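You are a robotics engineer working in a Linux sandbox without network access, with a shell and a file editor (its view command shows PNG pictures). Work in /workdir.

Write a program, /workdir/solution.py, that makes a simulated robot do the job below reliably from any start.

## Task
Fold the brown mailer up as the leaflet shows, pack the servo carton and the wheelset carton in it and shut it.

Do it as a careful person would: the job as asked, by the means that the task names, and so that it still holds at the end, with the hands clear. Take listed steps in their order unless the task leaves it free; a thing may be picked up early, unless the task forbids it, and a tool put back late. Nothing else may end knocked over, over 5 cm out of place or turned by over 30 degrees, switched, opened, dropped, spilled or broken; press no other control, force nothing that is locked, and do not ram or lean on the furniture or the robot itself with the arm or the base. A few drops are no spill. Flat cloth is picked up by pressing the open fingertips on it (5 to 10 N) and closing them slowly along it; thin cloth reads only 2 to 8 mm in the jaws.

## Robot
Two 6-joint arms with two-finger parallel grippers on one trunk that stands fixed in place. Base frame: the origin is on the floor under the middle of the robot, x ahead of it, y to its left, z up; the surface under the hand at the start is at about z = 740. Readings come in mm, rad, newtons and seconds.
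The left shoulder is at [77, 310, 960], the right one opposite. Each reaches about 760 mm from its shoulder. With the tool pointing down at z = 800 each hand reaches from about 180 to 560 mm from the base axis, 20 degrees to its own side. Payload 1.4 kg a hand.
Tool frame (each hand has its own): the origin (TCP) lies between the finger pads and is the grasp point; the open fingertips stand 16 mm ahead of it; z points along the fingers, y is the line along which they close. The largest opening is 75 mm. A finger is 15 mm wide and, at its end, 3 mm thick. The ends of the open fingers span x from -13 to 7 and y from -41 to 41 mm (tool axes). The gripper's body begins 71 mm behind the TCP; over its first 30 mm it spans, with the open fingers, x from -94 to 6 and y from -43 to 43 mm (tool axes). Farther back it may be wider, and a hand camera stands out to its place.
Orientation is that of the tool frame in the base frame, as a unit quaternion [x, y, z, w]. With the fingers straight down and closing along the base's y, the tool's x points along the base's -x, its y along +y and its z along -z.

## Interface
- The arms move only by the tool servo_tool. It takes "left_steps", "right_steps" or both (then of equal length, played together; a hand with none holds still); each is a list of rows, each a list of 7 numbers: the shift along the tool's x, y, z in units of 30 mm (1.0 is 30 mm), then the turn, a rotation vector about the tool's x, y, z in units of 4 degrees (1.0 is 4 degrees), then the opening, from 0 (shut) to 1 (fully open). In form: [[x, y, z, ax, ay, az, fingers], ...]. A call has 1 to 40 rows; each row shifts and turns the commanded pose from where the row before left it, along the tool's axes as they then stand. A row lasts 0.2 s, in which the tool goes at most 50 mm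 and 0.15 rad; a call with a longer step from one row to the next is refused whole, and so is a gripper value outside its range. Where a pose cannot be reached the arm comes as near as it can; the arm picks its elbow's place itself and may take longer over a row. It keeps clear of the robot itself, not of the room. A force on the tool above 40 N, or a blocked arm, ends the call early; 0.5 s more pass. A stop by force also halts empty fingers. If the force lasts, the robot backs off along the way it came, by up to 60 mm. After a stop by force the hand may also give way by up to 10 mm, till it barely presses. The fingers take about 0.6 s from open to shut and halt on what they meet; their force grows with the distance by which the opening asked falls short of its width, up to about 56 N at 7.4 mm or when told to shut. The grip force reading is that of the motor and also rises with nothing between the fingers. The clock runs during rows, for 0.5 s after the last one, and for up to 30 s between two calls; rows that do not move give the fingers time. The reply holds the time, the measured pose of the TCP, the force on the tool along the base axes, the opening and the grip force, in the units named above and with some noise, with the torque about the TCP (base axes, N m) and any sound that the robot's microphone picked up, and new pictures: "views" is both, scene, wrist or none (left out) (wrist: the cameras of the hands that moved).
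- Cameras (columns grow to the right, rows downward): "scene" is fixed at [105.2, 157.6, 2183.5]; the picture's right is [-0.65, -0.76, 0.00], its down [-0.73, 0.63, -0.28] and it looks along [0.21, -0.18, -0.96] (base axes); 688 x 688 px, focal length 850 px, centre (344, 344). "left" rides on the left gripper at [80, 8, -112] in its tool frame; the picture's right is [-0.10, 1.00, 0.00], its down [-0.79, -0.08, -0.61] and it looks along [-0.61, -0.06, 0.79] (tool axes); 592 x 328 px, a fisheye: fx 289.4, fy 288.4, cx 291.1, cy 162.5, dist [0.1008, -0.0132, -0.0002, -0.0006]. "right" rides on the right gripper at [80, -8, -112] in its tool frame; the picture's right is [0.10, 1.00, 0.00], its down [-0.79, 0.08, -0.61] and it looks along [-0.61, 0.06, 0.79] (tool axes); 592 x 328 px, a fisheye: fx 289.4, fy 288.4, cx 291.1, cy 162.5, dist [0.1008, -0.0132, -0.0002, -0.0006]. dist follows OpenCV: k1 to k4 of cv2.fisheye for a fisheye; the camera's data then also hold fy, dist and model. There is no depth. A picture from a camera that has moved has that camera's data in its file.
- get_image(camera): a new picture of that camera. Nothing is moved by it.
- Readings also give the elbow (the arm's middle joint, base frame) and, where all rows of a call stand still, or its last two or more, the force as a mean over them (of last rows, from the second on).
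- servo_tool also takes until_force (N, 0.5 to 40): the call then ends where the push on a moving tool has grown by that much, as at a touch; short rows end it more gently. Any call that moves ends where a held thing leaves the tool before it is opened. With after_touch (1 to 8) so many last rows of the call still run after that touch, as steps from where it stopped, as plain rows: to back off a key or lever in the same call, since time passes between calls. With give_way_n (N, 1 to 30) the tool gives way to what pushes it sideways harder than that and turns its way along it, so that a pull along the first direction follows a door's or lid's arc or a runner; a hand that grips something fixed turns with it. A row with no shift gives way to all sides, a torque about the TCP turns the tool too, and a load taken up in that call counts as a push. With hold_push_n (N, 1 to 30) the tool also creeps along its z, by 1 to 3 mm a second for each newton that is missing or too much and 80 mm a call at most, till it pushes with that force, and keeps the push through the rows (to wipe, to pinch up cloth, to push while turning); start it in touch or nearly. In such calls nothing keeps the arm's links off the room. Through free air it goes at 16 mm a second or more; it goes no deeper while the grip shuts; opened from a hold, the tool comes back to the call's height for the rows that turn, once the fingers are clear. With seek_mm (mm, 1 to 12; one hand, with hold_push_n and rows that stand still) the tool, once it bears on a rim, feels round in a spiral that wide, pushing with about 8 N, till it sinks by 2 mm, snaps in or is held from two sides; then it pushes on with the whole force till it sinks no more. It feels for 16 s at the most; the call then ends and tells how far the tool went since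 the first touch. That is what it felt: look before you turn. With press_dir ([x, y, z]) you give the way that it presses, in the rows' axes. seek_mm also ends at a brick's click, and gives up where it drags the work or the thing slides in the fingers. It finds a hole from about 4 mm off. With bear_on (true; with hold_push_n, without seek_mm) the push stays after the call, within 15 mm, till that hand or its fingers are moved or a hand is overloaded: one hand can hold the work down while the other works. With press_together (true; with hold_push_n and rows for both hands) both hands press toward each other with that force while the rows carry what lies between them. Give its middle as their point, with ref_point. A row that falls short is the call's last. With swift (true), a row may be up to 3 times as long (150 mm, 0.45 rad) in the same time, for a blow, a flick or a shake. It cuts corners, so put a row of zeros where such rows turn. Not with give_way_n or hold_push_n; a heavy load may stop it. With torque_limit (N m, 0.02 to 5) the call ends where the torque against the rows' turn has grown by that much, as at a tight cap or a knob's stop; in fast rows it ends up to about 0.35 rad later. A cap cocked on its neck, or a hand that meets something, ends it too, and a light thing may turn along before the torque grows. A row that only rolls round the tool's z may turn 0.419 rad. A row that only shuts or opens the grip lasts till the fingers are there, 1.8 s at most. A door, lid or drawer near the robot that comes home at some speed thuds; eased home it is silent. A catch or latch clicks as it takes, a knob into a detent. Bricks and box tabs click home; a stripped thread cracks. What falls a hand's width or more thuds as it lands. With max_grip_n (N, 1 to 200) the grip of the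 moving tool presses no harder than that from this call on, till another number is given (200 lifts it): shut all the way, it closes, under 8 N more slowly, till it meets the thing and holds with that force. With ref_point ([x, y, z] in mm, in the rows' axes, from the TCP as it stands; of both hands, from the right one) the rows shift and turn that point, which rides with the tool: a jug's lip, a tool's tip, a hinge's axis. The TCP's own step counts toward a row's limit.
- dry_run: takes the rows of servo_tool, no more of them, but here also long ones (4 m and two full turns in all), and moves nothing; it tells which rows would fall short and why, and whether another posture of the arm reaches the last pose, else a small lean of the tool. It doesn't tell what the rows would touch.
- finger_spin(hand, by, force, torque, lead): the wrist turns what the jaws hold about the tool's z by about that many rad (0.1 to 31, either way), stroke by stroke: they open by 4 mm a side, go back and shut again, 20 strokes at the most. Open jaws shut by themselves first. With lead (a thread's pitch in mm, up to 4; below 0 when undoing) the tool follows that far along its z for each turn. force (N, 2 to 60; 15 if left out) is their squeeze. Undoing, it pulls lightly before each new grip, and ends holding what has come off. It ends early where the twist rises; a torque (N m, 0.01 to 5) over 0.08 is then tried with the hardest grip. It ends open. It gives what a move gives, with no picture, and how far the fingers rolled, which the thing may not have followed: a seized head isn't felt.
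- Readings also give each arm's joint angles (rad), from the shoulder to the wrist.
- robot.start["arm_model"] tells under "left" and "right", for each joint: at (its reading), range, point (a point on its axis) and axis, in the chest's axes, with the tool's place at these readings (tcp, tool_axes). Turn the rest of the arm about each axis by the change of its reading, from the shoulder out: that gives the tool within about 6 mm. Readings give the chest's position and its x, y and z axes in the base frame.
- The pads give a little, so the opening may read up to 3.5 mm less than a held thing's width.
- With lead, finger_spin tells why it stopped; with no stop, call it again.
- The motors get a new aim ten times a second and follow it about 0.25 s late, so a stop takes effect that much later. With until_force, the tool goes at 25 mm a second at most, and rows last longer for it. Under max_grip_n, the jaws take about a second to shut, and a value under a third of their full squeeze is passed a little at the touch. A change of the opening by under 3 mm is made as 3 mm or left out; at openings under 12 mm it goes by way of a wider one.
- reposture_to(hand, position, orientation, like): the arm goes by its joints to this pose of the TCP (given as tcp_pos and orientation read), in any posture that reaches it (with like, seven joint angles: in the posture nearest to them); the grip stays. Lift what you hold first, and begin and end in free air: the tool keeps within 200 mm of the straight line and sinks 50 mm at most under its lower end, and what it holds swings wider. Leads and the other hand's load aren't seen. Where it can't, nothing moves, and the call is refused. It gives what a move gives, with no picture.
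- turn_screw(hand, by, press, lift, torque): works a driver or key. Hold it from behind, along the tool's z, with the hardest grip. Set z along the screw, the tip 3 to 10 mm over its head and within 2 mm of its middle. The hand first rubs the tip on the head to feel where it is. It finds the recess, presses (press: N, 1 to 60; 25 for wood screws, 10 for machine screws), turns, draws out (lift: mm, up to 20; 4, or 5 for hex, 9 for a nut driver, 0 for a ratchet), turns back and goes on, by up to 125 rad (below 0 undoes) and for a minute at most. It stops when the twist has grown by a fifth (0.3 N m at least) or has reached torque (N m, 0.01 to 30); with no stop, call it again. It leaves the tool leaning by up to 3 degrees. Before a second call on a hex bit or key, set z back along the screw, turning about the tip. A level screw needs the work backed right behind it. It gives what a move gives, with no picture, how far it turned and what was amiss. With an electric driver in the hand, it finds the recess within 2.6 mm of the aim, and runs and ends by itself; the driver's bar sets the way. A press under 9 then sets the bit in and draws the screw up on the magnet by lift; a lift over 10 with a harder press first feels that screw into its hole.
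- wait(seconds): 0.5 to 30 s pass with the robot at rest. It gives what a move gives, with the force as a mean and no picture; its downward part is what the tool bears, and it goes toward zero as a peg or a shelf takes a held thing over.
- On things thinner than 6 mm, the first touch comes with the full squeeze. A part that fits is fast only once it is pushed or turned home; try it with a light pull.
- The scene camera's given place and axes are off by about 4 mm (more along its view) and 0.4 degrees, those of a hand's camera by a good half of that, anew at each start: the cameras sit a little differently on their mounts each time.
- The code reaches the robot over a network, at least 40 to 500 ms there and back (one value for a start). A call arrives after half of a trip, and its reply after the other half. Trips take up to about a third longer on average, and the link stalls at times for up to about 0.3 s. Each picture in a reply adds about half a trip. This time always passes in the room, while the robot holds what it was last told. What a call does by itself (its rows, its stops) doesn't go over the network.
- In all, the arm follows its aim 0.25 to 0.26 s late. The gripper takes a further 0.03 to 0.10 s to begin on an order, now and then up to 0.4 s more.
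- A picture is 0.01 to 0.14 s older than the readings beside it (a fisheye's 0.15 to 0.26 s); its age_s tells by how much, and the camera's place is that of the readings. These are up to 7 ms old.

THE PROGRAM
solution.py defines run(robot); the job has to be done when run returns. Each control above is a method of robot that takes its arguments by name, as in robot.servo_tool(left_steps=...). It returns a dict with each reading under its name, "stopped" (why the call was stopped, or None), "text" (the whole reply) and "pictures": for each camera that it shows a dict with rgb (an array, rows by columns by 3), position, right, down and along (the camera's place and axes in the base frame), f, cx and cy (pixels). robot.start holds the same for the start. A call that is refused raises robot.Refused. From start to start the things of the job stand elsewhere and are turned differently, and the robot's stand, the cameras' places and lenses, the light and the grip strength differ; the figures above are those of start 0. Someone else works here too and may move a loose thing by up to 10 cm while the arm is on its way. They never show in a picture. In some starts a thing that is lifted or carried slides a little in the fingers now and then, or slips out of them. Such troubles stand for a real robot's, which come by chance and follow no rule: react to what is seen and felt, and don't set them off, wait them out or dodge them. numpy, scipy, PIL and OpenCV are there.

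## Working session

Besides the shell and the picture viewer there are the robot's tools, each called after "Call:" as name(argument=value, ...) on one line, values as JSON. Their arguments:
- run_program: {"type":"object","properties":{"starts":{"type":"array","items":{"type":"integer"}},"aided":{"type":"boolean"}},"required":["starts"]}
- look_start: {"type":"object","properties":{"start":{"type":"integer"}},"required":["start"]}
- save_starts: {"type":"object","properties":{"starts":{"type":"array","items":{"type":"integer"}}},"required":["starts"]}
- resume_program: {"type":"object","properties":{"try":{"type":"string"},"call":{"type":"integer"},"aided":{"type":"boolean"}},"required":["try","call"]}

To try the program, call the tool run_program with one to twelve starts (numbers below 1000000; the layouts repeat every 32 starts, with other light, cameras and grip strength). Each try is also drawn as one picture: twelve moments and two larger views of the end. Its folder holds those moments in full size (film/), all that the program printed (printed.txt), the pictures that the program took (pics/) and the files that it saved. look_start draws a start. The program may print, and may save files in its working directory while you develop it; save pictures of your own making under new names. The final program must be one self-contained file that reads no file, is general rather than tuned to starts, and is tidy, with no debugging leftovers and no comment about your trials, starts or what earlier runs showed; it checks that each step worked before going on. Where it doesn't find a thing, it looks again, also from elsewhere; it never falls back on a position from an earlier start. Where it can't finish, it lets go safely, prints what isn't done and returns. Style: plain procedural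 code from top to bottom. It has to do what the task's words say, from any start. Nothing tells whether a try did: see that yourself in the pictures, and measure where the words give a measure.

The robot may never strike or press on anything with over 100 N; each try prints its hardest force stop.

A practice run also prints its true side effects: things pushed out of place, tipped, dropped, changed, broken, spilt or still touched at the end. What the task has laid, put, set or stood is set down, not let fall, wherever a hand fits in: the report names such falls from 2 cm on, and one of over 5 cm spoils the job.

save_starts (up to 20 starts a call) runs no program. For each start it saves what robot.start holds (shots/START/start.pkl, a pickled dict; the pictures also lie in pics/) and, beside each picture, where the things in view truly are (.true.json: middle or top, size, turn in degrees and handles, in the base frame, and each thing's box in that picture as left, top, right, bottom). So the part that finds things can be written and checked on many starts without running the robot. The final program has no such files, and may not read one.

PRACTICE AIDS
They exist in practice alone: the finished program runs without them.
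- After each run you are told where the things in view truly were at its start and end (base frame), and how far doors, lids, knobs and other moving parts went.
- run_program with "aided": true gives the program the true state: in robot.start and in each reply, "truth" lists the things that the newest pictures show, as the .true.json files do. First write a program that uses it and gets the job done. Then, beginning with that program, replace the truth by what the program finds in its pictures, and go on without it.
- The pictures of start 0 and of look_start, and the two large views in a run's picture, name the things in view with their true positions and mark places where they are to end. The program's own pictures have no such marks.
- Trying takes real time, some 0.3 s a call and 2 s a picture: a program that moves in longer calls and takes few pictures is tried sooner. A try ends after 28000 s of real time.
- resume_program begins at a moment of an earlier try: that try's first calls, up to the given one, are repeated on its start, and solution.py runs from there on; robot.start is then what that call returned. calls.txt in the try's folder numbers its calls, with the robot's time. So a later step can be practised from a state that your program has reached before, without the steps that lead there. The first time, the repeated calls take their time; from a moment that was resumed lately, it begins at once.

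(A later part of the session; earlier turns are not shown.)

View /workdir/v/a.png

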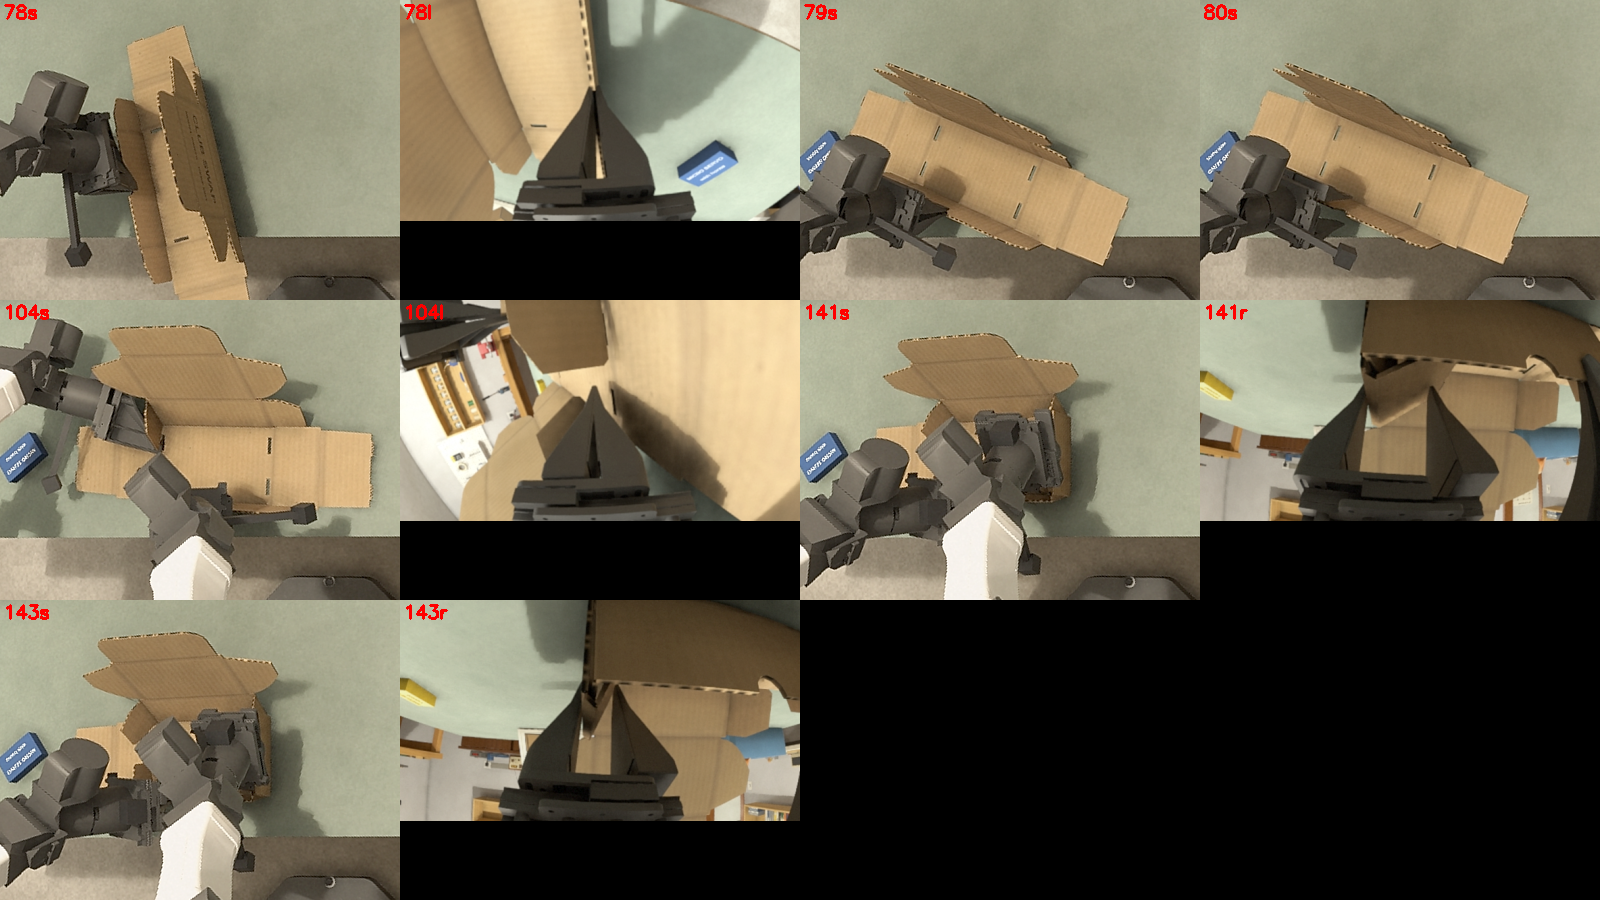

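```bash
cd /workdir && ls && wc -l *.py && cat core.py
```

```text
__pycache__
an.py
cal0.pkl
cal0.py
cal1.py
caps.npy
col.py
core.py
core_v1.py
dev.py
exp.py
fing.py
fitc.py
fits.py
fr.py
geo0.py
ik1.py
k2.py
kin.py
mock.py
nt.sh
off.py
pics
plan.py
runs
selfc.py
sheet.py
shots
sight.py
solution.py
spheres.npy
start0
steps.py
steps_v1.py
stiff.py
t.py
t2.py
tab.py
tab2.py
top.py
v
vis0.py
     8 an.py
    19 cal0.py
    39 cal1.py
    80 col.py
   444 core.py
   406 core_v1.py
    70 dev.py
    50 exp.py
    18 fing.py
    24 fitc.py
    33 fits.py
    24 fr.py
    28 geo0.py
     9 ik1.py
    45 k2.py
    26 kin.py
    17 mock.py
    41 off.py
    51 plan.py
    17 selfc.py
    22 sheet.py
    72 sight.py
    28 solution.py
   308 steps.py
   209 steps_v1.py
    22 stiff.py
    19 t.py
     5 t2.py
    13 tab.py
    12 tab2.py
    12 top.py
    92 vis0.py
  2263 total
import cv2
import numpy as np
from scipy.ndimage import map_coordinates
from scipy.spatial.transform import Rotation

# ---------------------------------------------------------------- geometry

TABLE = 740.0
SIDE = {'left': 1, 'right': -1}
OTHER = {'left': 'right', 'right': 'left'}
DOWN = np.diag([-1.0, 1.0, -1.0])
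EYE = np.eye(3)


def vec(*values):
    return np.array(values, float)


def turn(v):
    """Rotation matrix of a rotation vector."""
    return cv2.Rodrigues(np.asarray(v, float))[0]


def unturn(R):
    """Rotation vector of a rotation matrix."""
    return Rotation.from_matrix(R).as_rotvec()


def rx(degrees):
    return turn([np.radians(degrees), 0, 0])


def ry(degrees):
    return turn([0, np.radians(degrees), 0])


def rz(degrees):
    return turn([0, 0, np.radians(degrees)])


def wrap(degrees, period=360):
    return (degrees + period / 2) % period - period / 2


# ---------------------------------------------------------------- arm model

JOINTS = [0, 1, 3, 4, 5, 6]
FRICTION = vec(5.5, 22, 14.5, 11, 11.5, 10) / 1000   # rad that a joint trails its aim
STIFFNESS = vec(80, 80, 80, 10, 10, 10)             # N m / rad
BACKLASH = vec(2.5, 1, 0, 1, 1, 1.5) / 1000
TIP = vec(0, 0, 16)
# joint zeros (6), shift and tilt of the arm's foot (5), shift and turn of its camera (6)
SPREAD = np.r_[.008, .02, .02, .04, .04, .05, 2, 2, 2, .003, .003, 2, 2, 2, .003, .003, .003]

ARM = {}
STATE = {}


def set_up(robot):
    """Takes over the arms' models and their present posture."""
    STATE.clear()
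    STATE.update(robot=robot, reply=robot.start, views=[], scene_fix=np.zeros(6))
    for hand in SIDE:
        model = robot.start['arm_model'][hand]
        chest = vec(0, 0, round(robot.start['chest position'][2]))
        axes = np.array(model['axis'])[JOINTS]
        q = np.array(model['at'])[JOINTS]
        ARM[hand] = arm = dict(
            at=q, limits=np.array(model['range'])[JOINTS], points=np.array(model['point'])[JOINTS] + chest,
            axes=axes / np.linalg.norm(axes, axis=1)[:, None], tcp=model['tcp'] + chest,
            tool=Rotation.from_matrix(np.transpose(model['tool_axes'])).as_matrix(),
            errors=np.zeros(len(SPREAD)), goal=q, aim=q, sense=np.zeros(6), trim=np.zeros(6), grip=1.0,
            push=np.zeros(3))
        p, R = nominal_pose(hand, q)
        place, axes = camera_of(robot.start['pictures'][hand])
        arm['camera'] = R.T @ (place - p), R.T @ axes


def nominal_pose(hand, q, jacobian=False):
    """Pose of the TCP as the robot reckons it from its joints."""
    arm = ARM[hand]
    R, p, axes, points = EYE, np.zeros(3), [], []
    for axis, point, angle in zip(arm['axes'], arm['points'], q - arm['at']):
        axes.append(R @ axis)
        points.append(R @ point + p)
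        R = R @ turn(axis * angle)
        p = points[-1] - R @ point
    tcp = R @ arm['tcp'] + p
    if jacobian:
        return tcp, R @ arm['tool'], np.array(axes), np.array(points)
    return tcp, R @ arm['tool']


def true_pose(hand, q, errors=None):
    """Place of the fingertips' middle and the tool's axes, with the arm's measured errors."""
    e = ARM[hand]['errors'] if errors is None else errors
    p, R = nominal_pose(hand, q + e[:6])
    foot, tilt = ARM[hand]['points'][0], turn([e[9], e[10], 0])
    return foot + e[6:9] + tilt @ (p + R @ TIP - foot), tilt @ R


def true_camera(hand, q, errors=None):
    e = ARM[hand]['errors'] if errors is None else errors
    p, R = true_pose(hand, q, e)
    place, axes = ARM[hand]['camera']
    return p + R @ (place - TIP + e[11:14]), R @ turn(e[14:17]) @ axes


def solve_joints(hand, p, R, q=None, rounds=60):
    """Joints that bring the fingertips to a pose, and how far they miss it; the place counts most."""
    arm = ARM[hand]
    if q is None:
        foot = arm['points'][0]
        q = vec(arm['axes'][0, 2] * np.arctan2(p[1] - foot[1], p[0] - foot[0]), .6, 1.5, .6, np.pi / 2, 0)
    low, high = arm['limits'][:, 0] + .04, arm['limits'][:, 1] - .04
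    weight = vec(1, 1, 1, 60, 60, 60)
    for _ in range(rounds):
        now, axes_now = true_pose(hand, q)
        miss = np.r_[p - now, unturn(R @ axes_now.T)] * weight
        if np.linalg.norm(miss) < .03:
            break
        _, _, axes, points = nominal_pose(hand, q + arm['errors'][:6], True)
        J = np.vstack([np.cross(axes, now - points).T, axes.T]) * weight[:, None]
        step = np.linalg.solve(J.T @ J + 9 * np.eye(6), J.T @ miss)
        J = J * ~((q <= low) & (step < 0) | (q >= high) & (step > 0))
        step = np.linalg.solve(J.T @ J + 9 * np.eye(6), J.T @ miss)
        if np.abs(step).max() < 1e-4:
            break
        q = np.clip(q + step * min(1, .4 / np.abs(step).max()), low, high)
    return q, np.linalg.norm(miss)


def joints(hand, reply=None):
    """The joints' readings, less the gears' play."""
    reply = reply or STATE['reply']
    return np.array(reply[hand + '_joint angles'])[JOINTS] - BACKLASH * ARM[hand]['sense']


def tip(hand):
    return true_pose(hand, joints(hand))[0]


def goal(hand):
    return true_pose(hand, ARM[hand]['goal'])


# ---------------------------------------------------------------- motion

def trace(hand, waypoints, speed=120):
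    """Goals, one a row, along straight lines through (place, axes[, opening[, push]]) waypoints."""
    arm, path = ARM[hand], []
    q, grip0, push0 = arm['goal'], arm['grip'], arm['push']
    p0, R0 = goal(hand)
    for p1, R1, *more in waypoints:
        grip1 = more[0] if more else grip0
        push1 = np.array(more[1], float) if more[1:] else np.zeros(3)
        w = unturn(R1 @ R0.T)
        way = max(np.linalg.norm(p1 - p0), 5 * np.linalg.norm(push1 - push0), 15 * abs(grip1 - grip0))
        n = int(np.ceil(max(way * 5 / speed, np.linalg.norm(w) / min(.11, speed / 700), 1)))
        for k in np.arange(1, n + 1) / n:
            q, miss = solve_joints(hand, p0 + (p1 - p0) * k, turn(w * k) @ R0, q)
            STATE['miss'] = max(STATE.get('miss', 0), miss)
            path.append((q, grip0 + (grip1 - grip0) * k, push0 + (push1 - push0) * k))
        p0, R0, grip0, push0 = p1, R1, grip1, push1
    return path


def swing(hand, p, R, grip=None):
    """Goals, one a row, straight through joint space to a pose."""
    q0, (q1, miss) = ARM[hand]['goal'], solve_joints(hand, p, R)
    STATE['miss'] = max(STATE.get('miss', 0), miss)
    n = int(np.abs((q1 - q0) / vec(.07, .07, .08, .11, .11, .13)).max()) + 1
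    return [(q0 + (q1 - q0) * k / n, ARM[hand]['grip'] if grip is None else grip, np.zeros(3)) for k in range(1, n + 1)]


def stay(hand):
    return [(ARM[hand]['goal'], ARM[hand]['grip'], ARM[hand]['push'])]


def rows_for(hand, path):
    """Turns goals into rows, leading each joint by what its friction and the push make it trail."""
    arm, rows = ARM[hand], []
    for q, grip, push in path:
        arm['sense'] = np.clip(arm['sense'] + (q - arm['goal']) / .002, -1, 1)
        arm['trim'] = arm['trim'] * np.exp(-np.abs(q - arm['goal']) / .1)
        p, R, axes, points = nominal_pose(hand, q, True)
        bend = np.cross(axes, p + R @ TIP - points) @ push / 1000 / STIFFNESS
        aim = q + arm['sense'] * (FRICTION * .9 + BACKLASH) + arm['trim'] + bend
        aim = np.clip(aim, arm['limits'][:, 0] + .005, arm['limits'][:, 1] - .005)
        for n in range(1, 30):
            poses = [nominal_pose(hand, arm['aim'] + (aim - arm['aim']) * k / n) for k in range(n + 1)]
            steps = [np.r_[a[1].T @ (b[0] - a[0]) / 30, np.degrees(unturn(a[1].T @ b[1])) / 4, np.clip(grip, 0, 1)]
                     for a, b in zip(poses, poses[1:])]
            if all(np.linalg.norm(s[:3]) < 1.62 and np.linalg.norm(s[3:6]) < 2.1 for s in steps):
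                break
        rows.append([s.tolist() for s in steps])
        arm.update(goal=q, aim=aim, grip=grip, push=push)
    return rows


def play(paths, rest=1, views='none', **options):
    """Runs the hands' paths together."""
    count = max(len(path) for path in paths.values())
    groups = {hand: rows_for(hand, path + (count - len(path)) * path[-1:]) for hand, path in paths.items()}
    rows = {hand: [] for hand in paths}
    for k in range(count):
        longest = max(len(group[k]) for group in groups.values())
        for hand, group in groups.items():
            rows[hand] += group[k] + [[0.0] * 6 + group[k][0][6:]] * (longest - len(group[k]))
    for hand in rows:
        rows[hand] += [[0.0] * 6 + rows[hand][-1][6:]] * rest
    total = len(rows[hand])
    for k in range(0, total, 40):
        steps = {hand + '_steps': r[k:k + 40] for hand, r in rows.items()}
        reply = STATE['reply'] = STATE['robot'].servo_tool(views=views if k + 40 >= total else 'none', **steps, **options)
        if reply['stopped']:
            for hand in SIDE:
                q = np.array(reply[hand + '_joint angles'])[JOINTS]
                ARM[hand].update(goal=q, aim=q, sense=np.zeros(6), trim=np.zeros(6), push=np.zeros(3))
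            break
    return reply


def move(hand, *waypoints, speed=120, **options):
    return play({hand: trace(hand, waypoints, speed)}, **options)


def press(hand, newtons):
    """Bears straight down with a hand that has just touched."""
    ARM[hand].update(goal=joints(hand), sense=np.zeros(6), trim=np.zeros(6))
    return move(hand, (*goal(hand), ARM[hand]['grip'], (0, 0, -newtons)), rest=0)


def settle(*hands, within=1.0, tries=3):
    """Corrects what the joints still miss of their goals, in free air."""
    for _ in range(tries):
        off = [hand for hand in hands if np.linalg.norm(tip(hand) - goal(hand)[0]) > within]
        if not off:
            return
        for hand in off:
            arm = ARM[hand]
            miss = arm['goal'] - joints(hand)
            moving = np.abs(miss) > vec(1.1, 1.1, 1.5, 2.5, 2.5, 6) / 1000
            onward = np.sign(miss) * arm['sense'] > .5
            arm['trim'] = np.clip(arm['trim'] + miss * moving * np.where(onward, 1, .7), -.03, .03)
            arm['sense'] = np.where(moving, np.sign(miss), arm['sense'])
        play({hand: stay(hand) for hand in off})


# ---------------------------------------------------------------- cameras

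def camera_of(picture):
    axes = np.transpose([picture['right'], picture['down'], picture['along']])
    return np.array(picture['position'], float), Rotation.from_matrix(axes).as_matrix()


def project(picture, camera, points):
    X = (points - camera[0]) @ camera[1]
    if 'dist' not in picture:
        return vec(picture['cx'], picture['cy']) + picture['f'] * X[..., :2] / X[..., 2:]
    r = np.hypot(X[..., :1], X[..., 1:2]) + 1e-9
    t = np.minimum(np.arctan2(r, X[..., 2:]), 1.6)
    bent = t * np.polyval(np.r_[picture['dist'][::-1], 1], t * t)
    return vec(picture['cx'], picture['cy']) + vec(picture['f'], picture['fy']) * X[..., :2] * bent / r


def colours(picture):
    """Redness, blueness and brightness, as logarithms."""
    f = picture['rgb'].astype('f4') + 3
    layers = np.log(f[..., 0] / f[..., 1]), np.log(f[..., 2] / f[..., 1]), np.log(f.mean(-1))
    return [cv2.GaussianBlur(layer, (0, 0), .7) for layer in layers]


def arc(x, y, radius, start, end, count):
    return [(x + radius * np.cos(a), y + radius * np.sin(a)) for a in np.radians(np.linspace(start, end, count))]


def mirrored(half):
    """Outline (along, across) from its right half, given as (across, along)."""
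    return np.array([(u, -v) for v, u in half] + [(u, v) for v, u in half[::-1]], float)


# The mailer's frame: x from the middle of its base to the lid, y to the left.
OUTLINE = mirrored(arc(0, -119.2, 11, 90, 0, 5) + [
    (85, -119.2), (85, -117.5), (110, -116), (135.4, -101), (135.4, -60), (132, -56), (153.5, -55.6),
    (153.5, -51.6), (160, -51.6), (223.8, -48.7), (223.8, -38), (226, -36), (226, -21), (223.8, -19),
    (223.8, 19), (226, 21), (226, 36), (223.8, 38), (223.8, 48.7), (160, 51.6), (153.5, 51.6), (153.5, 55.6),
    (132, 56), (135.4, 60), (135.4, 101), (110, 116), (85, 117.5), (78, 121), (91, 124), (105.7, 133),
    (121, 148.5), (133.6, 166.5), (133.6, 198.3), (77.5, 218.3), (77.5, 224), (72.8, 224)] + arc(52.8, 263.4, 20, 0, 90, 5))


def both_sides(name, parent, hinge, outline):
    """A panel of the left side, from (along, across) corners, and its mirror image."""
    return {f'{hand} {name}': (parent.format(hand), vec(0, s * hinge, 1.5), vec(0, s, 0), np.array(outline[::s]) * [1, s])
            for hand, s in SIDE.items()}


def across(parent, hinge, outline):
    """A panel whose crease runs from left to right, from the (across, along) corners of its right half."""
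    return parent, vec(hinge, 0, 1.5), vec(np.sign(hinge), 0, 0), mirrored(outline)


# Each panel: what it hangs on, a point of that crease, the way it points when flat, and its outline.
PANELS = {
    'base': (None, None, None, mirrored([(88, -54), (88, 54)])),
    'front wall': across('base', -54, arc(0, -119.2, 11, 90, 0, 4) + [(85, -119.2), (85, -54)]),
    'back wall': across('base', 54, [(85, 54), (85, 119)]),
    'lid': across('back wall', 119, [(77, 119), (77, 223.5)]),
    'tuck flap': across('lid', 223.5, [(72.8, 223.5)] + arc(52.8, 263.4, 20, 0, 90, 4)),
    **both_sides('front ear', 'front wall', 85, [(-117.5, 85), (-57, 85), (-60, 135.4), (-101, 135.4), (-116, 110)]),
    **both_sides('back ear', 'back wall', 85, [(57, 85), (117.5, 85), (116, 110), (101, 135.4), (60, 135.4)]),
    **both_sides('outer wall', 'base', 88, [(-55.5, 88), (55.5, 88), (55.5, 153.3), (-55.5, 153.3)]),
    **both_sides('wall top', '{} outer wall', 153.3, [(-51.6, 153.3), (51.6, 153.3), (51.6, 160), (-51.6, 160)]),
    **both_sides('inner wall', '{} wall top', 160, [(-51.6, 160), (51.6, 160), (48.7, 224.4), (-48.7, 224.4)]),
    **both_sides('lid wing', 'lid', 77, [(121, 77), (218.3, 77), (198.3, 133.6), (166.5, 133.6), (148.5, 121), (133, 105.7),
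                                         (124, 91)])}


def fold_up(folds):
    """For each panel, the turn and shift that take it from the flat blank to these crease angles."""
    placed = {'base': (EYE, np.zeros(3))}
    for name, (parent, hinge, outward, _) in list(PANELS.items())[1:]:
        R0, t0 = placed[parent]
        R = turn(vec(outward[1], -outward[0], 0) * np.radians(folds.get(name, 0)))
        placed[name] = R0 @ R, R0 @ (hinge - R @ hinge) + t0
    return placed


def edge_samples(polygon, step=4.0, gap=2.5):
    """Points along a polygon's sides and the outward normals there."""
    points, normals = [], []
    for a, b in zip(polygon, np.roll(polygon, -1, 0)):
        length = np.linalg.norm(b - a)
        if length >= 7:
            t = (b - a) / length
            for s in np.linspace(gap, length - gap, max(int(length / step), 1)):
                points.append([*(a + t * s), 2.5])
                normals.append([t[1], -t[0], 0])
    return np.array(points), np.array(normals)


RIM, RIM_NORMAL = edge_samples(OUTLINE)


def find_edges(layers, uv, normal, reach):
    """Along each normal, the offset in pixels at which card gives way to table, and whether it does."""
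    s = np.arange(-reach - 4, reach + 4.01, .5)
    at = uv[:, None] + normal[:, None] * s[None, :, None]
    red, light = (map_coordinates(layers[k], [at[..., 1], at[..., 0]], order=1, cval=np.nan) for k in (0, 2))
    drop = cv2.filter2D(np.nan_to_num(red), -1, np.r_[np.ones(6), 0, -np.ones(6)][None])
    best = drop[:, 8:-8].argmax(1) + 8
    window = np.arange(len(uv))[:, None], best[:, None] + np.arange(-7, 8)
    red_near, light_near = red[window], light[window]
    inner, outer = red_near[:, :3].mean(1), red_near[:, -3:].mean(1)
    share = np.clip((red_near[:, 2:-2] - outer[:, None]) / (inner - outer + 1e-6)[:, None], -.2, 1.2)
    found = (np.isfinite(red).all(1) & (inner - outer > .15)
             & (np.abs(light_near[:, :3].mean(1) - light_near[:, -3:].mean(1)) < .6))
    return np.where(found, s[best] + (share.sum(1) - 5.5) / 2, 0), found


def shifted(camera, change):
    """A camera pose after a shift and a turn about the frame's origin."""
    R = turn(change[3:])
    return R @ camera[0] + change[:3], R @ camera[1]


def fit_camera(picture, camera, reaches, planar=False):
    """The camera's pose in the flat blank's frame, its information matrix and the count of fitting points."""
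    layers = colours(picture)
    stiff = np.diag([1e-3] * 3 + [50] * 3) + planar * np.diag([0, 0, 1e6, 1e12, 1e12, 0])
    for reach in reaches:
        uv = project(picture, camera, RIM)
        along = project(picture, camera, RIM + np.cross([0, 0, 1], RIM_NORMAL)) - uv
        normal = along[:, ::-1] * [1, -1] / (np.linalg.norm(along, axis=1)[:, None] + 1e-9)
        normal *= np.sign(((project(picture, camera, RIM + RIM_NORMAL) - uv) * normal).sum(1))[:, None]
        offset, found = find_edges(layers, uv, normal, reach)
        J = np.stack([((project(picture, shifted(camera, d), RIM) - uv) * normal).sum(1) / d.sum()
                      for d in np.diag([.1] * 3 + [1e-3] * 3)], 1)
        change = np.zeros(6)
        for scale in reach / vec(1, 2, 3, 4, 5, 5):
            weight = found / (1 + ((offset - J @ change) / scale) ** 2) ** 2
            information = J.T @ (J * weight[:, None])
            change = np.linalg.solve(information + stiff, J.T @ (weight * offset))
        camera = shifted(camera, change)
    return camera, information, int((found & (np.abs(offset - J @ change) < 1.5)).sum())


def frame(pose):
    """Origin and axes of a thing that lies on the table at (x, y, degrees)."""
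    return vec(pose[0], pose[1], TABLE), rz(pose[2])


def seen_from(pose, camera):
    origin, axes = frame(pose)
    return axes.T @ (camera[0] - origin), axes.T @ camera[1]


def scene_camera(picture, fix=None):
    fix = STATE['scene_fix'] if fix is None else fix
    place, axes = camera_of(picture)
    return place + fix[:3], turn(fix[3:]) @ axes


def add_view(name, picture, pose, placing):
    """Keeps a picture of the flat blank for the calibration, if the outline fits in it."""
    q = None if name == 'scene' else joints(name)
    camera = scene_camera(picture) if q is None else true_camera(name, q)
    reaches = (12, 8, 4, 3, 3) if q is None else (40, 30, 25, 15, 8, 4, 3, 3)
    camera, information, count = fit_camera(picture, seen_from(pose, camera), reaches)
    if count > 110:
        spread = np.linalg.inv(information + 1e-6 * np.eye(6)) + np.diag([.5] * 3 + [.002] * 3) ** 2
        STATE['views'].append(dict(name=name, q=q, picture=picture if q is None else None, camera=camera, placing=placing,
                                   root=np.linalg.cholesky(np.linalg.inv(spread)).T))
    return count


def calibrate(poses):
    """Fits the arms' errors, the scene camera's and the blank's poses to all views; gives the poses."""
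    n = len(SPREAD)
    spread = np.r_[SPREAD, SPREAD, 4, 4, 8, .007, .007, .007, np.tile([100, 100, 30], len(poses))]
    centre = np.r_[np.zeros(2 * n + 6), np.ravel(poses)]
    x = np.r_[ARM['left']['errors'], ARM['right']['errors'], STATE['scene_fix'], np.ravel(poses)]
    own = {'left': np.arange(n), 'right': n + np.arange(n), 'scene': 2 * n + np.arange(6)}

    def misfit(view, values):
        errors, pose = values[:-3], values[-3:]
        camera = scene_camera(view['picture'], errors) if view['q'] is None else true_camera(view['name'], view['q'], errors)
        place, axes = seen_from(pose, camera)
        R = axes @ view['camera'][1].T
        return view['root'] @ np.r_[place - R @ view['camera'][0], unturn(R)]

    for step in range(6):
        H, g = np.eye(len(x)), (centre - x) / spread
        for view in STATE['views']:
            used = np.r_[own[view['name']], 2 * n + 6 + 3 * view['placing'] + np.arange(3)]
            r = misfit(view, x[used])
            J = np.stack([(misfit(view, x[used] + d) - r) * 1e3 for d in np.diag(spread[used] / 1e3)], 1)
            view['misfit'] = np.linalg.norm(r)
            weight = 1 / (1 + (view['misfit'] / 5) ** 2) if step > 1 else 1
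            H[np.ix_(used, used)] += weight * J.T @ J
            g[used] -= weight * J.T @ r
        x = x + spread * np.linalg.solve(H, g)
    ARM['left']['errors'], ARM['right']['errors'], STATE['scene_fix'] = x[:n], x[n:2 * n], x[2 * n:2 * n + 6]
    return list(x[2 * n + 6:].reshape(-1, 3))
```

```bash
cd /workdir && cat steps.py && cat solution.py
```

```text
from sight import *
from dev import say

CARD = 3.0


class Stop(Exception):
    pass


def at(hand, ahead, out, up):
    """A place in the mailer's frame; out runs to the hand's own side."""
    origin, axes = frame(STATE['pose'])
    return origin + axes @ vec(ahead, SIDE[hand] * out, up)


def attitude(hand, tilt, lean, twist):
    """Tool axes: leant to the camera's side, tilted outward, and twisted so that the camera swings outward."""
    s = SIDE[hand]
    return rz(STATE['pose'][2] - s * twist) @ rx(-s * tilt) @ ry(-lean) @ DOWN


def way(hand, place, angles, grip=0.0, finger=0, push=(0, 0, 0)):
    """A waypoint for the outer (1) or inner (-1) fingertip, or for their middle (0)."""
    R = attitude(hand, *angles)
    p = at(hand, *place) - R[:, 1] * SIDE[hand] * finger * 37.5 * grip
    return p, R, grip, at(hand, *push) - at(hand, 0, 0, 0)


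def where(hand, finger=0):
    """A fingertip's place as (ahead, out, up)."""
    origin, axes = frame(STATE['pose'])
    p, R = true_pose(hand, joints(hand))
    p = p + R[:, 1] * SIDE[hand] * finger * STATE['reply'][hand + '_width'] / 2
    return axes.T @ (p - origin) * vec(1, SIDE[hand], 1)


def park(*hands):
    play({hand: swing(hand, vec(280, 430 * SIDE[hand], 930), DOWN, 1) for hand in hands})


def unload(hand):
    """Takes the weight off a fingertip that has just touched down."""
    arm, q = ARM[hand], joints(hand)
    p, R = true_pose(hand, q)
    rise = solve_joints(hand, p + [0, 0, 1], R, q)[0] - q
    arm.update(goal=q, sense=.7 * np.clip(rise / .001, -1, 1), trim=np.zeros(6), push=np.zeros(3))
    play({hand: stay(hand)}, rest=0)


def note(tag, hand=None, finger=0):
    rb = STATE['robot']
    miss = STATE.pop('miss', 0)
    more = ()
    if hand:
        F = frame(STATE['pose'])[1].T @ STATE['reply'][hand + '_contact_force'] * vec(1, SIDE[hand], 1)
        more = hand[0], where(hand, finger), 'f', __import__('dev').force(hand)
    if STATE['reply'].get('pictures') and hasattr(rb, 'fresh'):
        more += (rb.pose(), '' if rb.watch else rb.angles())
    say(rb.n, round(STATE['reply']['t']), tag, *more, *(('MISS', miss) if miss > .5 else ()))


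def look(tag=''):
    rb = STATE['robot']
    STATE['reply'] = {**STATE['reply'], 'pictures': rb.get_image(camera='scene')['pictures']}
    STATE['pose'] = rb.pose()
    note(tag)
    return STATE['reply']['pictures']['scene']


def survey():
    """Pictures of the flat blank from several postures of each arm give the arms' true geometry."""
    pose = STATE['pose']
    add_view('scene', STATE['reply']['pictures']['scene'], pose, 0)
    for hand, s in SIDE.items():
        for yaw, head, tilt, d in ((-40, 0, 0, 260), (-130, -40, 25, 230), (-20, -130, 35, 220), (60, -40, 30, 230), (-70, 30, 35, 240)):
            R = rz(head * s) @ ry(-tilt) @ rz((yaw - head) * s) @ DOWN
            p = vec(min(pose[0] + 20, 430), pose[1] + 20 * s, TABLE + d - 130) + R @ vec(-30, 0, 0)
            play({hand: swing(hand, p, R)}, rest=2, views='wrist')
            note(add_view(hand, STATE['reply']['pictures'][hand], pose, 0))
        park(hand)
    STATE['pose'] = calibrate([pose])[0]
    say('cal', STATE['pose'], [round(float(v['misfit']), 1) for v in STATE['views']])


def release(*hands):
    """Ends the hands' pushes where their fingertips have got to, and lifts them."""
    for hand in hands:
        ARM[hand].update(goal=joints(hand), trim=np.zeros(6))
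    play({hand: trace(hand, [goal(hand), (goal(hand)[0] + [0, 0, 40], goal(hand)[1])]) for hand in hands})


def drag(target):
    """Slides the flat blank toward a pose under a fingertip of each hand."""
    start, down = STATE['pose'], vec(0, 0, -5)
    angle = wrap(target[2] - start[2])
    angle = np.clip(1.4 * angle + np.clip(3 * angle, -9, 9), -60, 60)
    axes = {hand: rz(-50 * s) @ ry(-30) @ DOWN for hand, s in SIDE.items()}
    spots = {hand: [vec(*(start + (target - start) * k)[:2], TABLE + 4) + rz(angle * (k - .5)) @ vec(-10, 85 * s, 0)
                    for k in np.linspace(0, 1, 6)] for hand, s in SIDE.items()}
    if min(tip(hand)[2] for hand in SIDE) > TABLE + 100:
        play({hand: swing(hand, spots[hand][0] + [0, 0, 60], axes[hand], 0) for hand in SIDE}, rest=0)
    play({hand: trace(hand, [(spots[hand][0] + [0, 0, 18], axes[hand])]) for hand in SIDE}, rest=0)
    play({hand: trace(hand, [(spots[hand][0], axes[hand])], 40) for hand in SIDE}, rest=0)
    play({hand: trace(hand, [(spots[hand][0], axes[hand], 0, down)]) for hand in SIDE}, rest=0)
    for hand in SIDE: note('down', hand)
    shift = {hand: tip(hand) - spots[hand][0] for hand in SIDE}
    rows = int(max(np.linalg.norm(spots[hand][1] - spots[hand][0]) for hand in SIDE) / 14) + 1
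    paths = {hand: [] for hand in SIDE}
    for hand in SIDE:
        for a, b in zip(spots[hand], spots[hand][1:]):
            pull = 3 * (b - a) / (np.linalg.norm(b - a) + .5)
            paths[hand] += [(solve_joints(hand, a + (b - a) * k / rows, axes[hand], ARM[hand]['goal'])[0], 0, down + pull)
                            for k in range(1, rows + 1)]
    play(paths)
    for _ in range(2):
        short = {hand: (spots[hand][-1] + shift[hand] - tip(hand)) * [1, 1, 0] for hand in SIDE}
        say('short', *short.values())
        if max(np.linalg.norm(v) for v in short.values()) < 4:
            break
        play({hand: trace(hand, [(goal(hand)[0] + np.clip(short[hand], -20, 20), axes[hand], 0, ARM[hand]['push'])], 60)
              for hand in SIDE})
    release(*SIDE)


def hold(hand, ahead, out, angles, grip, newtons):
    """Pins the card to the table with the fingertips; spread, they also keep it from turning."""
    move(hand, way(hand, (ahead, out, 22), angles, grip), rest=0)
    move(hand, way(hand, (ahead, out, 4), angles, grip), speed=40, rest=0)
    move(hand, way(hand, (ahead, out, 4), angles, grip, push=(0, 0, -newtons)), speed=80)
    note('hold', hand)


def on_arc(hand, crease, degrees, radius, angles, across=0, along=0, grip=0.0, finger=0, off=4):
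    """A waypoint behind a panel that stands at an angle, pushing across it and along it toward its crease."""
    point, flat, up = np.array(crease, float)
    c, s = np.cos(np.radians(degrees)), np.sin(np.radians(degrees))
    radial, normal = c * flat + s * up, c * up - s * flat
    return way(hand, point + radius * radial - off * normal, angles, grip, finger, across * normal - along * radial)


def polar(hand, crease, finger=0):
    point, flat, up = np.array(crease, float)
    d = where(hand, finger) - point
    return np.degrees(np.arctan2(d @ up, d @ flat)), np.hypot(d @ up, d @ flat)


def expect(folds):
    STATE.setdefault('folds', {}).update(folds)


def peel(hand, crease, radius, twist, preload, stages):
    """Lifts a flat edge by the friction of one pad, far enough to leave it raised; tells whether the pad held."""
    point, flat, up = np.array(crease, float)
    grip, edge = .4, point + radius * flat
    move(hand, way(hand, edge + 8 * flat + 16 * up, (12, 0, twist), grip, 1), rest=0)
    move(hand, way(hand, edge + 8 * flat - 3 * up, (12, 0, twist), grip, 1, -5 * up), speed=30)
    low = where(hand, 1)[2] * up
    move(hand, way(hand, edge - flat + low - up, (12, 0, twist), grip, 1, -2 * flat - 5 * up),
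         way(hand, edge - flat + low - 2 * up, (12, 0, twist), grip, 1, -preload * flat - 5 * up), speed=40, views='wrist')
    note('edge', hand, 1)
    crease, held = (point + low, flat, up), []
    for stage in stages:
        move(hand, *[on_arc(hand, crease, a, radius - 2, (max(min(12 + a, 22) - a, -14), 0, twist), min(a / 8, 1.2), preload, grip, 1, 0)
                     for a in stage], speed=100, rest=0, views='wrist')
        held.append(polar(hand, crease, 1)[1] > radius - 17)
        note('peel %d polar %.0f %.0f' % (stage[-1], *polar(hand, crease, 1)), hand, 1)
        if not held[-1]:
            break
    a = stage[-1]
    move(hand, *[on_arc(hand, crease, a - d, radius + r, (max(22 - a + d, -14), 0, twist), 0, 0, grip, 1, 0)
                 for d, r in ((3, 0), (10, 8), (16, 28))], views='wrist')
    note('off', hand, 1)
    return held[0]


def raise_front_half(hand):
    other, pin = OTHER[hand], (25, 8, 90)
    play({other: swing(other, *way(other, (80, -26, 70), pin)[:3]),
          hand: swing(hand, *way(hand, (-128, 26, 70), (12, 0, -90), .4, 1)[:3])}, rest=0)
    hold(other, 80, -26, pin, 0, 14)
    for _ in range(3):
        look('held')
        if peel(hand, ((54, 26, 0), (-1, 0, 0), (0, 0, 1)), 173, -90, 8, ((2, 5, 10, 16, 22, 28), (33, 38, 43))):
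            return
    raise Stop('peel')


def fold_front_wall(hand):
    """Gets a fingertip under the raised front wall and bends it far enough over to stay upright."""
    other, pin, low = OTHER[hand], (35, 10, 90), (53, 3, -98)
    crease = (-54, 26, 1.5), (-1, 0, 0), (0, 0, 1)
    move(hand, way(hand, (-145, 26, 30), low), way(hand, (-135, 26, 4), low), rest=0)
    move(hand, way(hand, (-108, 26, 4), low), speed=60, views='wrist')
    note('under', hand)
    release(other)
    move(other, way(other, (10, -26, 50), pin))
    hold(other, 0, -26, pin, 0, 14)
    move(hand, *[on_arc(hand, crease, a, max(45, 58 - a / 5), (min(53, 75 - a / 3.2), 3, -98), 4 + 2 * (a > 140), 1)
                 for a in (25, 40, 55, 70, 85, 100, 115, 130, 146)], speed=70, views='wrist')
    note('push polar %.0f %.0f' % polar(hand, crease), hand)
    STATE['robot'].wait(seconds=8)
    move(hand, *[on_arc(hand, crease, a, 48, (35, 0, -90)) for a in (120, 100, 70)], way(hand, (-100, 26, 80), (35, 0, -90)), views='wrist')
    expect({'front wall': 82})
    note('folded', hand)


def fold_back_wall(hand):
    """Pins the far side flap with the other hand and bends the back wall over by its lid."""
    other, pin, low = OTHER[hand], (0, 39, 9), (52, 10, 74)
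    crease = (54, -32, 1.5), (1, 0, 0), (0, 0, 1)
    move(other, way(other, (-110, 120, 100), (15, 20, -45), .75), way(other, (-22, 197, 70), pin, .65), rest=0)
    hold(other, -22, 197, pin, .65, 14)
    release(hand)
    move(hand, way(hand, (150, -32, 90), (35, 10, 85)), way(hand, (305, -32, 70), low), speed=200, rest=0)
    look('behind')
    move(hand, way(hand, (300, -32, 5), low), way(hand, (250, -32, 5), low), speed=80, views='wrist')
    note('under', hand)
    path = [on_arc(hand, crease, a, np.interp(a, (60, 130), (192, 150)), np.array(low) + np.clip((a - 70) / 70, 0, 1) * vec(-14, 0, 14), 1.3 + (a > 140))
            for a in (10, 25, 40, 55, 70, 85, 100, 115, 130, 140, 148)]
    for part in (path[:3], path[3:6], path[6:]):
        move(hand, *part, views='wrist')
        note('push polar %.0f %.0f' % polar(hand, crease), hand)
    note('holder', other)
    STATE['robot'].wait(seconds=8)
    move(hand, *[on_arc(hand, crease, a, 152, (45, 10, 80)) for a in (130, 110, 90, 70)], views='wrist')
    expect({'back wall': 80, 'lid': 5})
    note('folded', hand)
    release(other)


def on_front_wall(hand, out, twist, lean, up=46, grip=0.0, push=0):
    return way(hand, (-53.5 - up * .14, out, up), (-8 * np.sign(twist), lean, twist), grip, 0, (0, 0, -push))


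def pinch(hand, out, twist, lean):
    """Takes the standing front wall by its faces."""
    move(hand, on_front_wall(hand, out, twist, lean, 90, .5), speed=200, rest=0)
    move(hand, on_front_wall(hand, out, twist, lean, 46, .5), rest=0)
    settle(hand)
    move(hand, on_front_wall(hand, out, twist, lean), rest=5, views='wrist', max_grip_n=30)
    note('pinched %.1f' % STATE['reply'][hand + '_width'], hand)
    STATE['pinch'] = out, twist, lean
    if STATE['reply'][hand + '_width'] < 1 and hasattr(STATE['robot'], 'fresh'):
        raise Stop('pinch')


def unpinch(hand):
    ARM[hand].update(goal=joints(hand), trim=np.zeros(6))
    move(hand, (*goal(hand), 0), (*goal(hand), .5), rest=2)
    move(hand, on_front_wall(hand, *STATE['pinch'], 100, .5), rest=0)


def carry(hand, target):
    """Slides the mailer to a pose by its front wall."""
    start, path = STATE['pose'], []
    for k in np.linspace(0, 1, 5)[1:]:
        STATE['pose'] = start + k * (target - start)
        path.append(on_front_wall(hand, *STATE['pinch']))
    move(hand, *path, speed=90)
    settle(hand)


def aside(hand):
    move(hand, way(hand, (-70, 200, 130), (30, 15, 20)), speed=250, rest=0)


def fold_ears(hand):
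    """Swings both ears of the hand's side in."""
    for ahead, angles in ((-57, (48, 11, -16)), (56, (63, 0, 16))):
        crease = (ahead, 85, 22), (0, 1, 0), (-np.sign(ahead), 0, 0)
        move(hand, on_arc(hand, crease, 0, 85, angles, off=16), speed=160, rest=0)
        move(hand, on_arc(hand, crease, 0, 40, angles, off=16), rest=0)
        move(hand, *[on_arc(hand, crease, a, 38, angles, 2, off=6) for a in (10, 35, 60, 85, 110, 135)], speed=60, rest=10, views='wrist')
        note('ear polar %.0f %.0f' % polar(hand, crease), hand)
        move(hand, on_arc(hand, crease, 100, 38, angles, off=6), on_arc(hand, crease, 60, 38, angles, off=6),
             way(hand, (ahead * .6, 170, 40), angles), views='wrist')
        expect({hand + (' front ear' if ahead < 0 else ' back ear'): 75})
        note('ear done', hand)


def straddle(hand, outer, inner, lean, push=0):
    """A waypoint with the outer and the inner fingertip at two places (out, up) in the middle of the side wall."""
    d = vec(*outer) - inner
    return way(hand, (0, *outer), (np.degrees(np.arctan2(-d[1], d[0])), lean, 0), np.linalg.norm(d) / 75, 1, (0, -push, 0))


def fold_side(hand):
    """Stands the outer wall up, rolls the inner wall over the ears and squeezes it home."""
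    crease, low = ((0, 88, 1.5), (0, 1, 0), (0, 0, 1)), (53, 10, 0)
    move(hand, way(hand, (0, 235, 50), (12, 0, 0), .4, 1), speed=200, rest=0)
    peel(hand, ((0, 88, 0), (0, 1, 0), (0, 0, 1)), 136, 0, 5.5, ((2, 5, 10, 16, 22, 28),))
    move(hand, way(hand, (0, 250, 25), low), way(hand, (0, 240, 5), low), rest=0)
    move(hand, way(hand, (0, 200, 5), low), speed=80, views='wrist')
    note('under', hand)
    for stage in ((15, 30, 45, 60), (75, 88)):
        move(hand, *[on_arc(hand, crease, a, 105, low, 1.5) for a in stage], speed=90, views='wrist')
        note('up polar %.0f %.0f' % polar(hand, crease), hand)
    expect({hand + ' outer wall': 90, hand + ' wall top': 90, hand + ' inner wall': 90, hand + ' front ear': 90, hand + ' back ear': 90})
    for stage in ((((103, 60), (70, 114), 15, 2), ((92, 52), (50, 102), 24, 3)), (((91, 56), (37, 72), 33, 3),),
                  (((91, 38), (45, 38), 33, 3),), (((91, 20), (62, 20), 33, 2),)):
        move(hand, *[straddle(hand, *s) for s in stage], speed=50, views='wrist')
        note('roll', hand, 1)
    move(hand, way(hand, (0, 83, 18), (0, 33, 0), .25), way(hand, (0, 83, 18), (0, 33, 0), 0), speed=40, rest=5, views='wrist', max_grip_n=30)
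    note('squeezed %.1f' % STATE['reply'][hand + '_width'], hand)
    move(hand, way(hand, (0, 83, 18), (0, 33, 0), .4), rest=2)
    move(hand, way(hand, (-10, 83, 90), (0, 33, 0), .4), views='wrist')
    note('side done', hand)
import sys; sys.path.insert(0,'/workdir')
from steps import *
from dev import Rec
def run(robot):
    robot=Rec(robot) if hasattr(robot,'dry_run') else robot
    try: job(robot)
    except Stop as e: say('STOP',e)
def job(robot):
    set_up(robot); park('left','right'); look('start'); survey()
    STATE['edge']=find_table_edge(look()); say('edge',STATE['edge'])
    front='left' if STATE['pose'][2]<0 else 'right'; back=OTHER[front]; s=SIDE[front]
    target=vec(388,40*s,-74*s)
    for k in range(4):
        drag(target); look('dragged')
        if abs(wrap(STATE['pose'][2]-target[2]))<6 and np.linalg.norm((STATE['pose']-target)[:2])<15: break
    play({h:trace(h,[(goal(h)[0]+[0,60*SIDE[h],50],goal(h)[1])]) for h in SIDE})
    raise_front_half(front); look(); fold_front_wall(front); look()
    fold_back_wall(back)
    move(front,way(front,(-90,150,110),(10,15,-45),.5),speed=200,rest=0); park(back); look('walls'); robot.watch=True
    pinch(front,0,-90,0); carry(front,vec(410,50*s,-22*s)); unpinch(front); park(front); look('carried')
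    play({back:swing(back,*on_front_wall(back,24,90,31,110,.5)[:3])},rest=0)
    pinch(back,24,90,31); carry(back,vec(412,0,0)); move(back,on_front_wall(back,24,90,31,push=8)); look('canonical')
    play({front:swing(front,*way(front,(-70,200,110),(48,11,-16))[:3])},rest=0)
    fold_ears(front); look('ears'); unpinch(back); aside(back); look()
    move(front,way(front,(-60,170,120),(20,20,30),.5),speed=200,rest=0)
    pinch(front,42,90,31); move(front,on_front_wall(front,42,90,31,push=8)); look()
    fold_ears(back); look('ears')
    fold_side(back); look('side')
```

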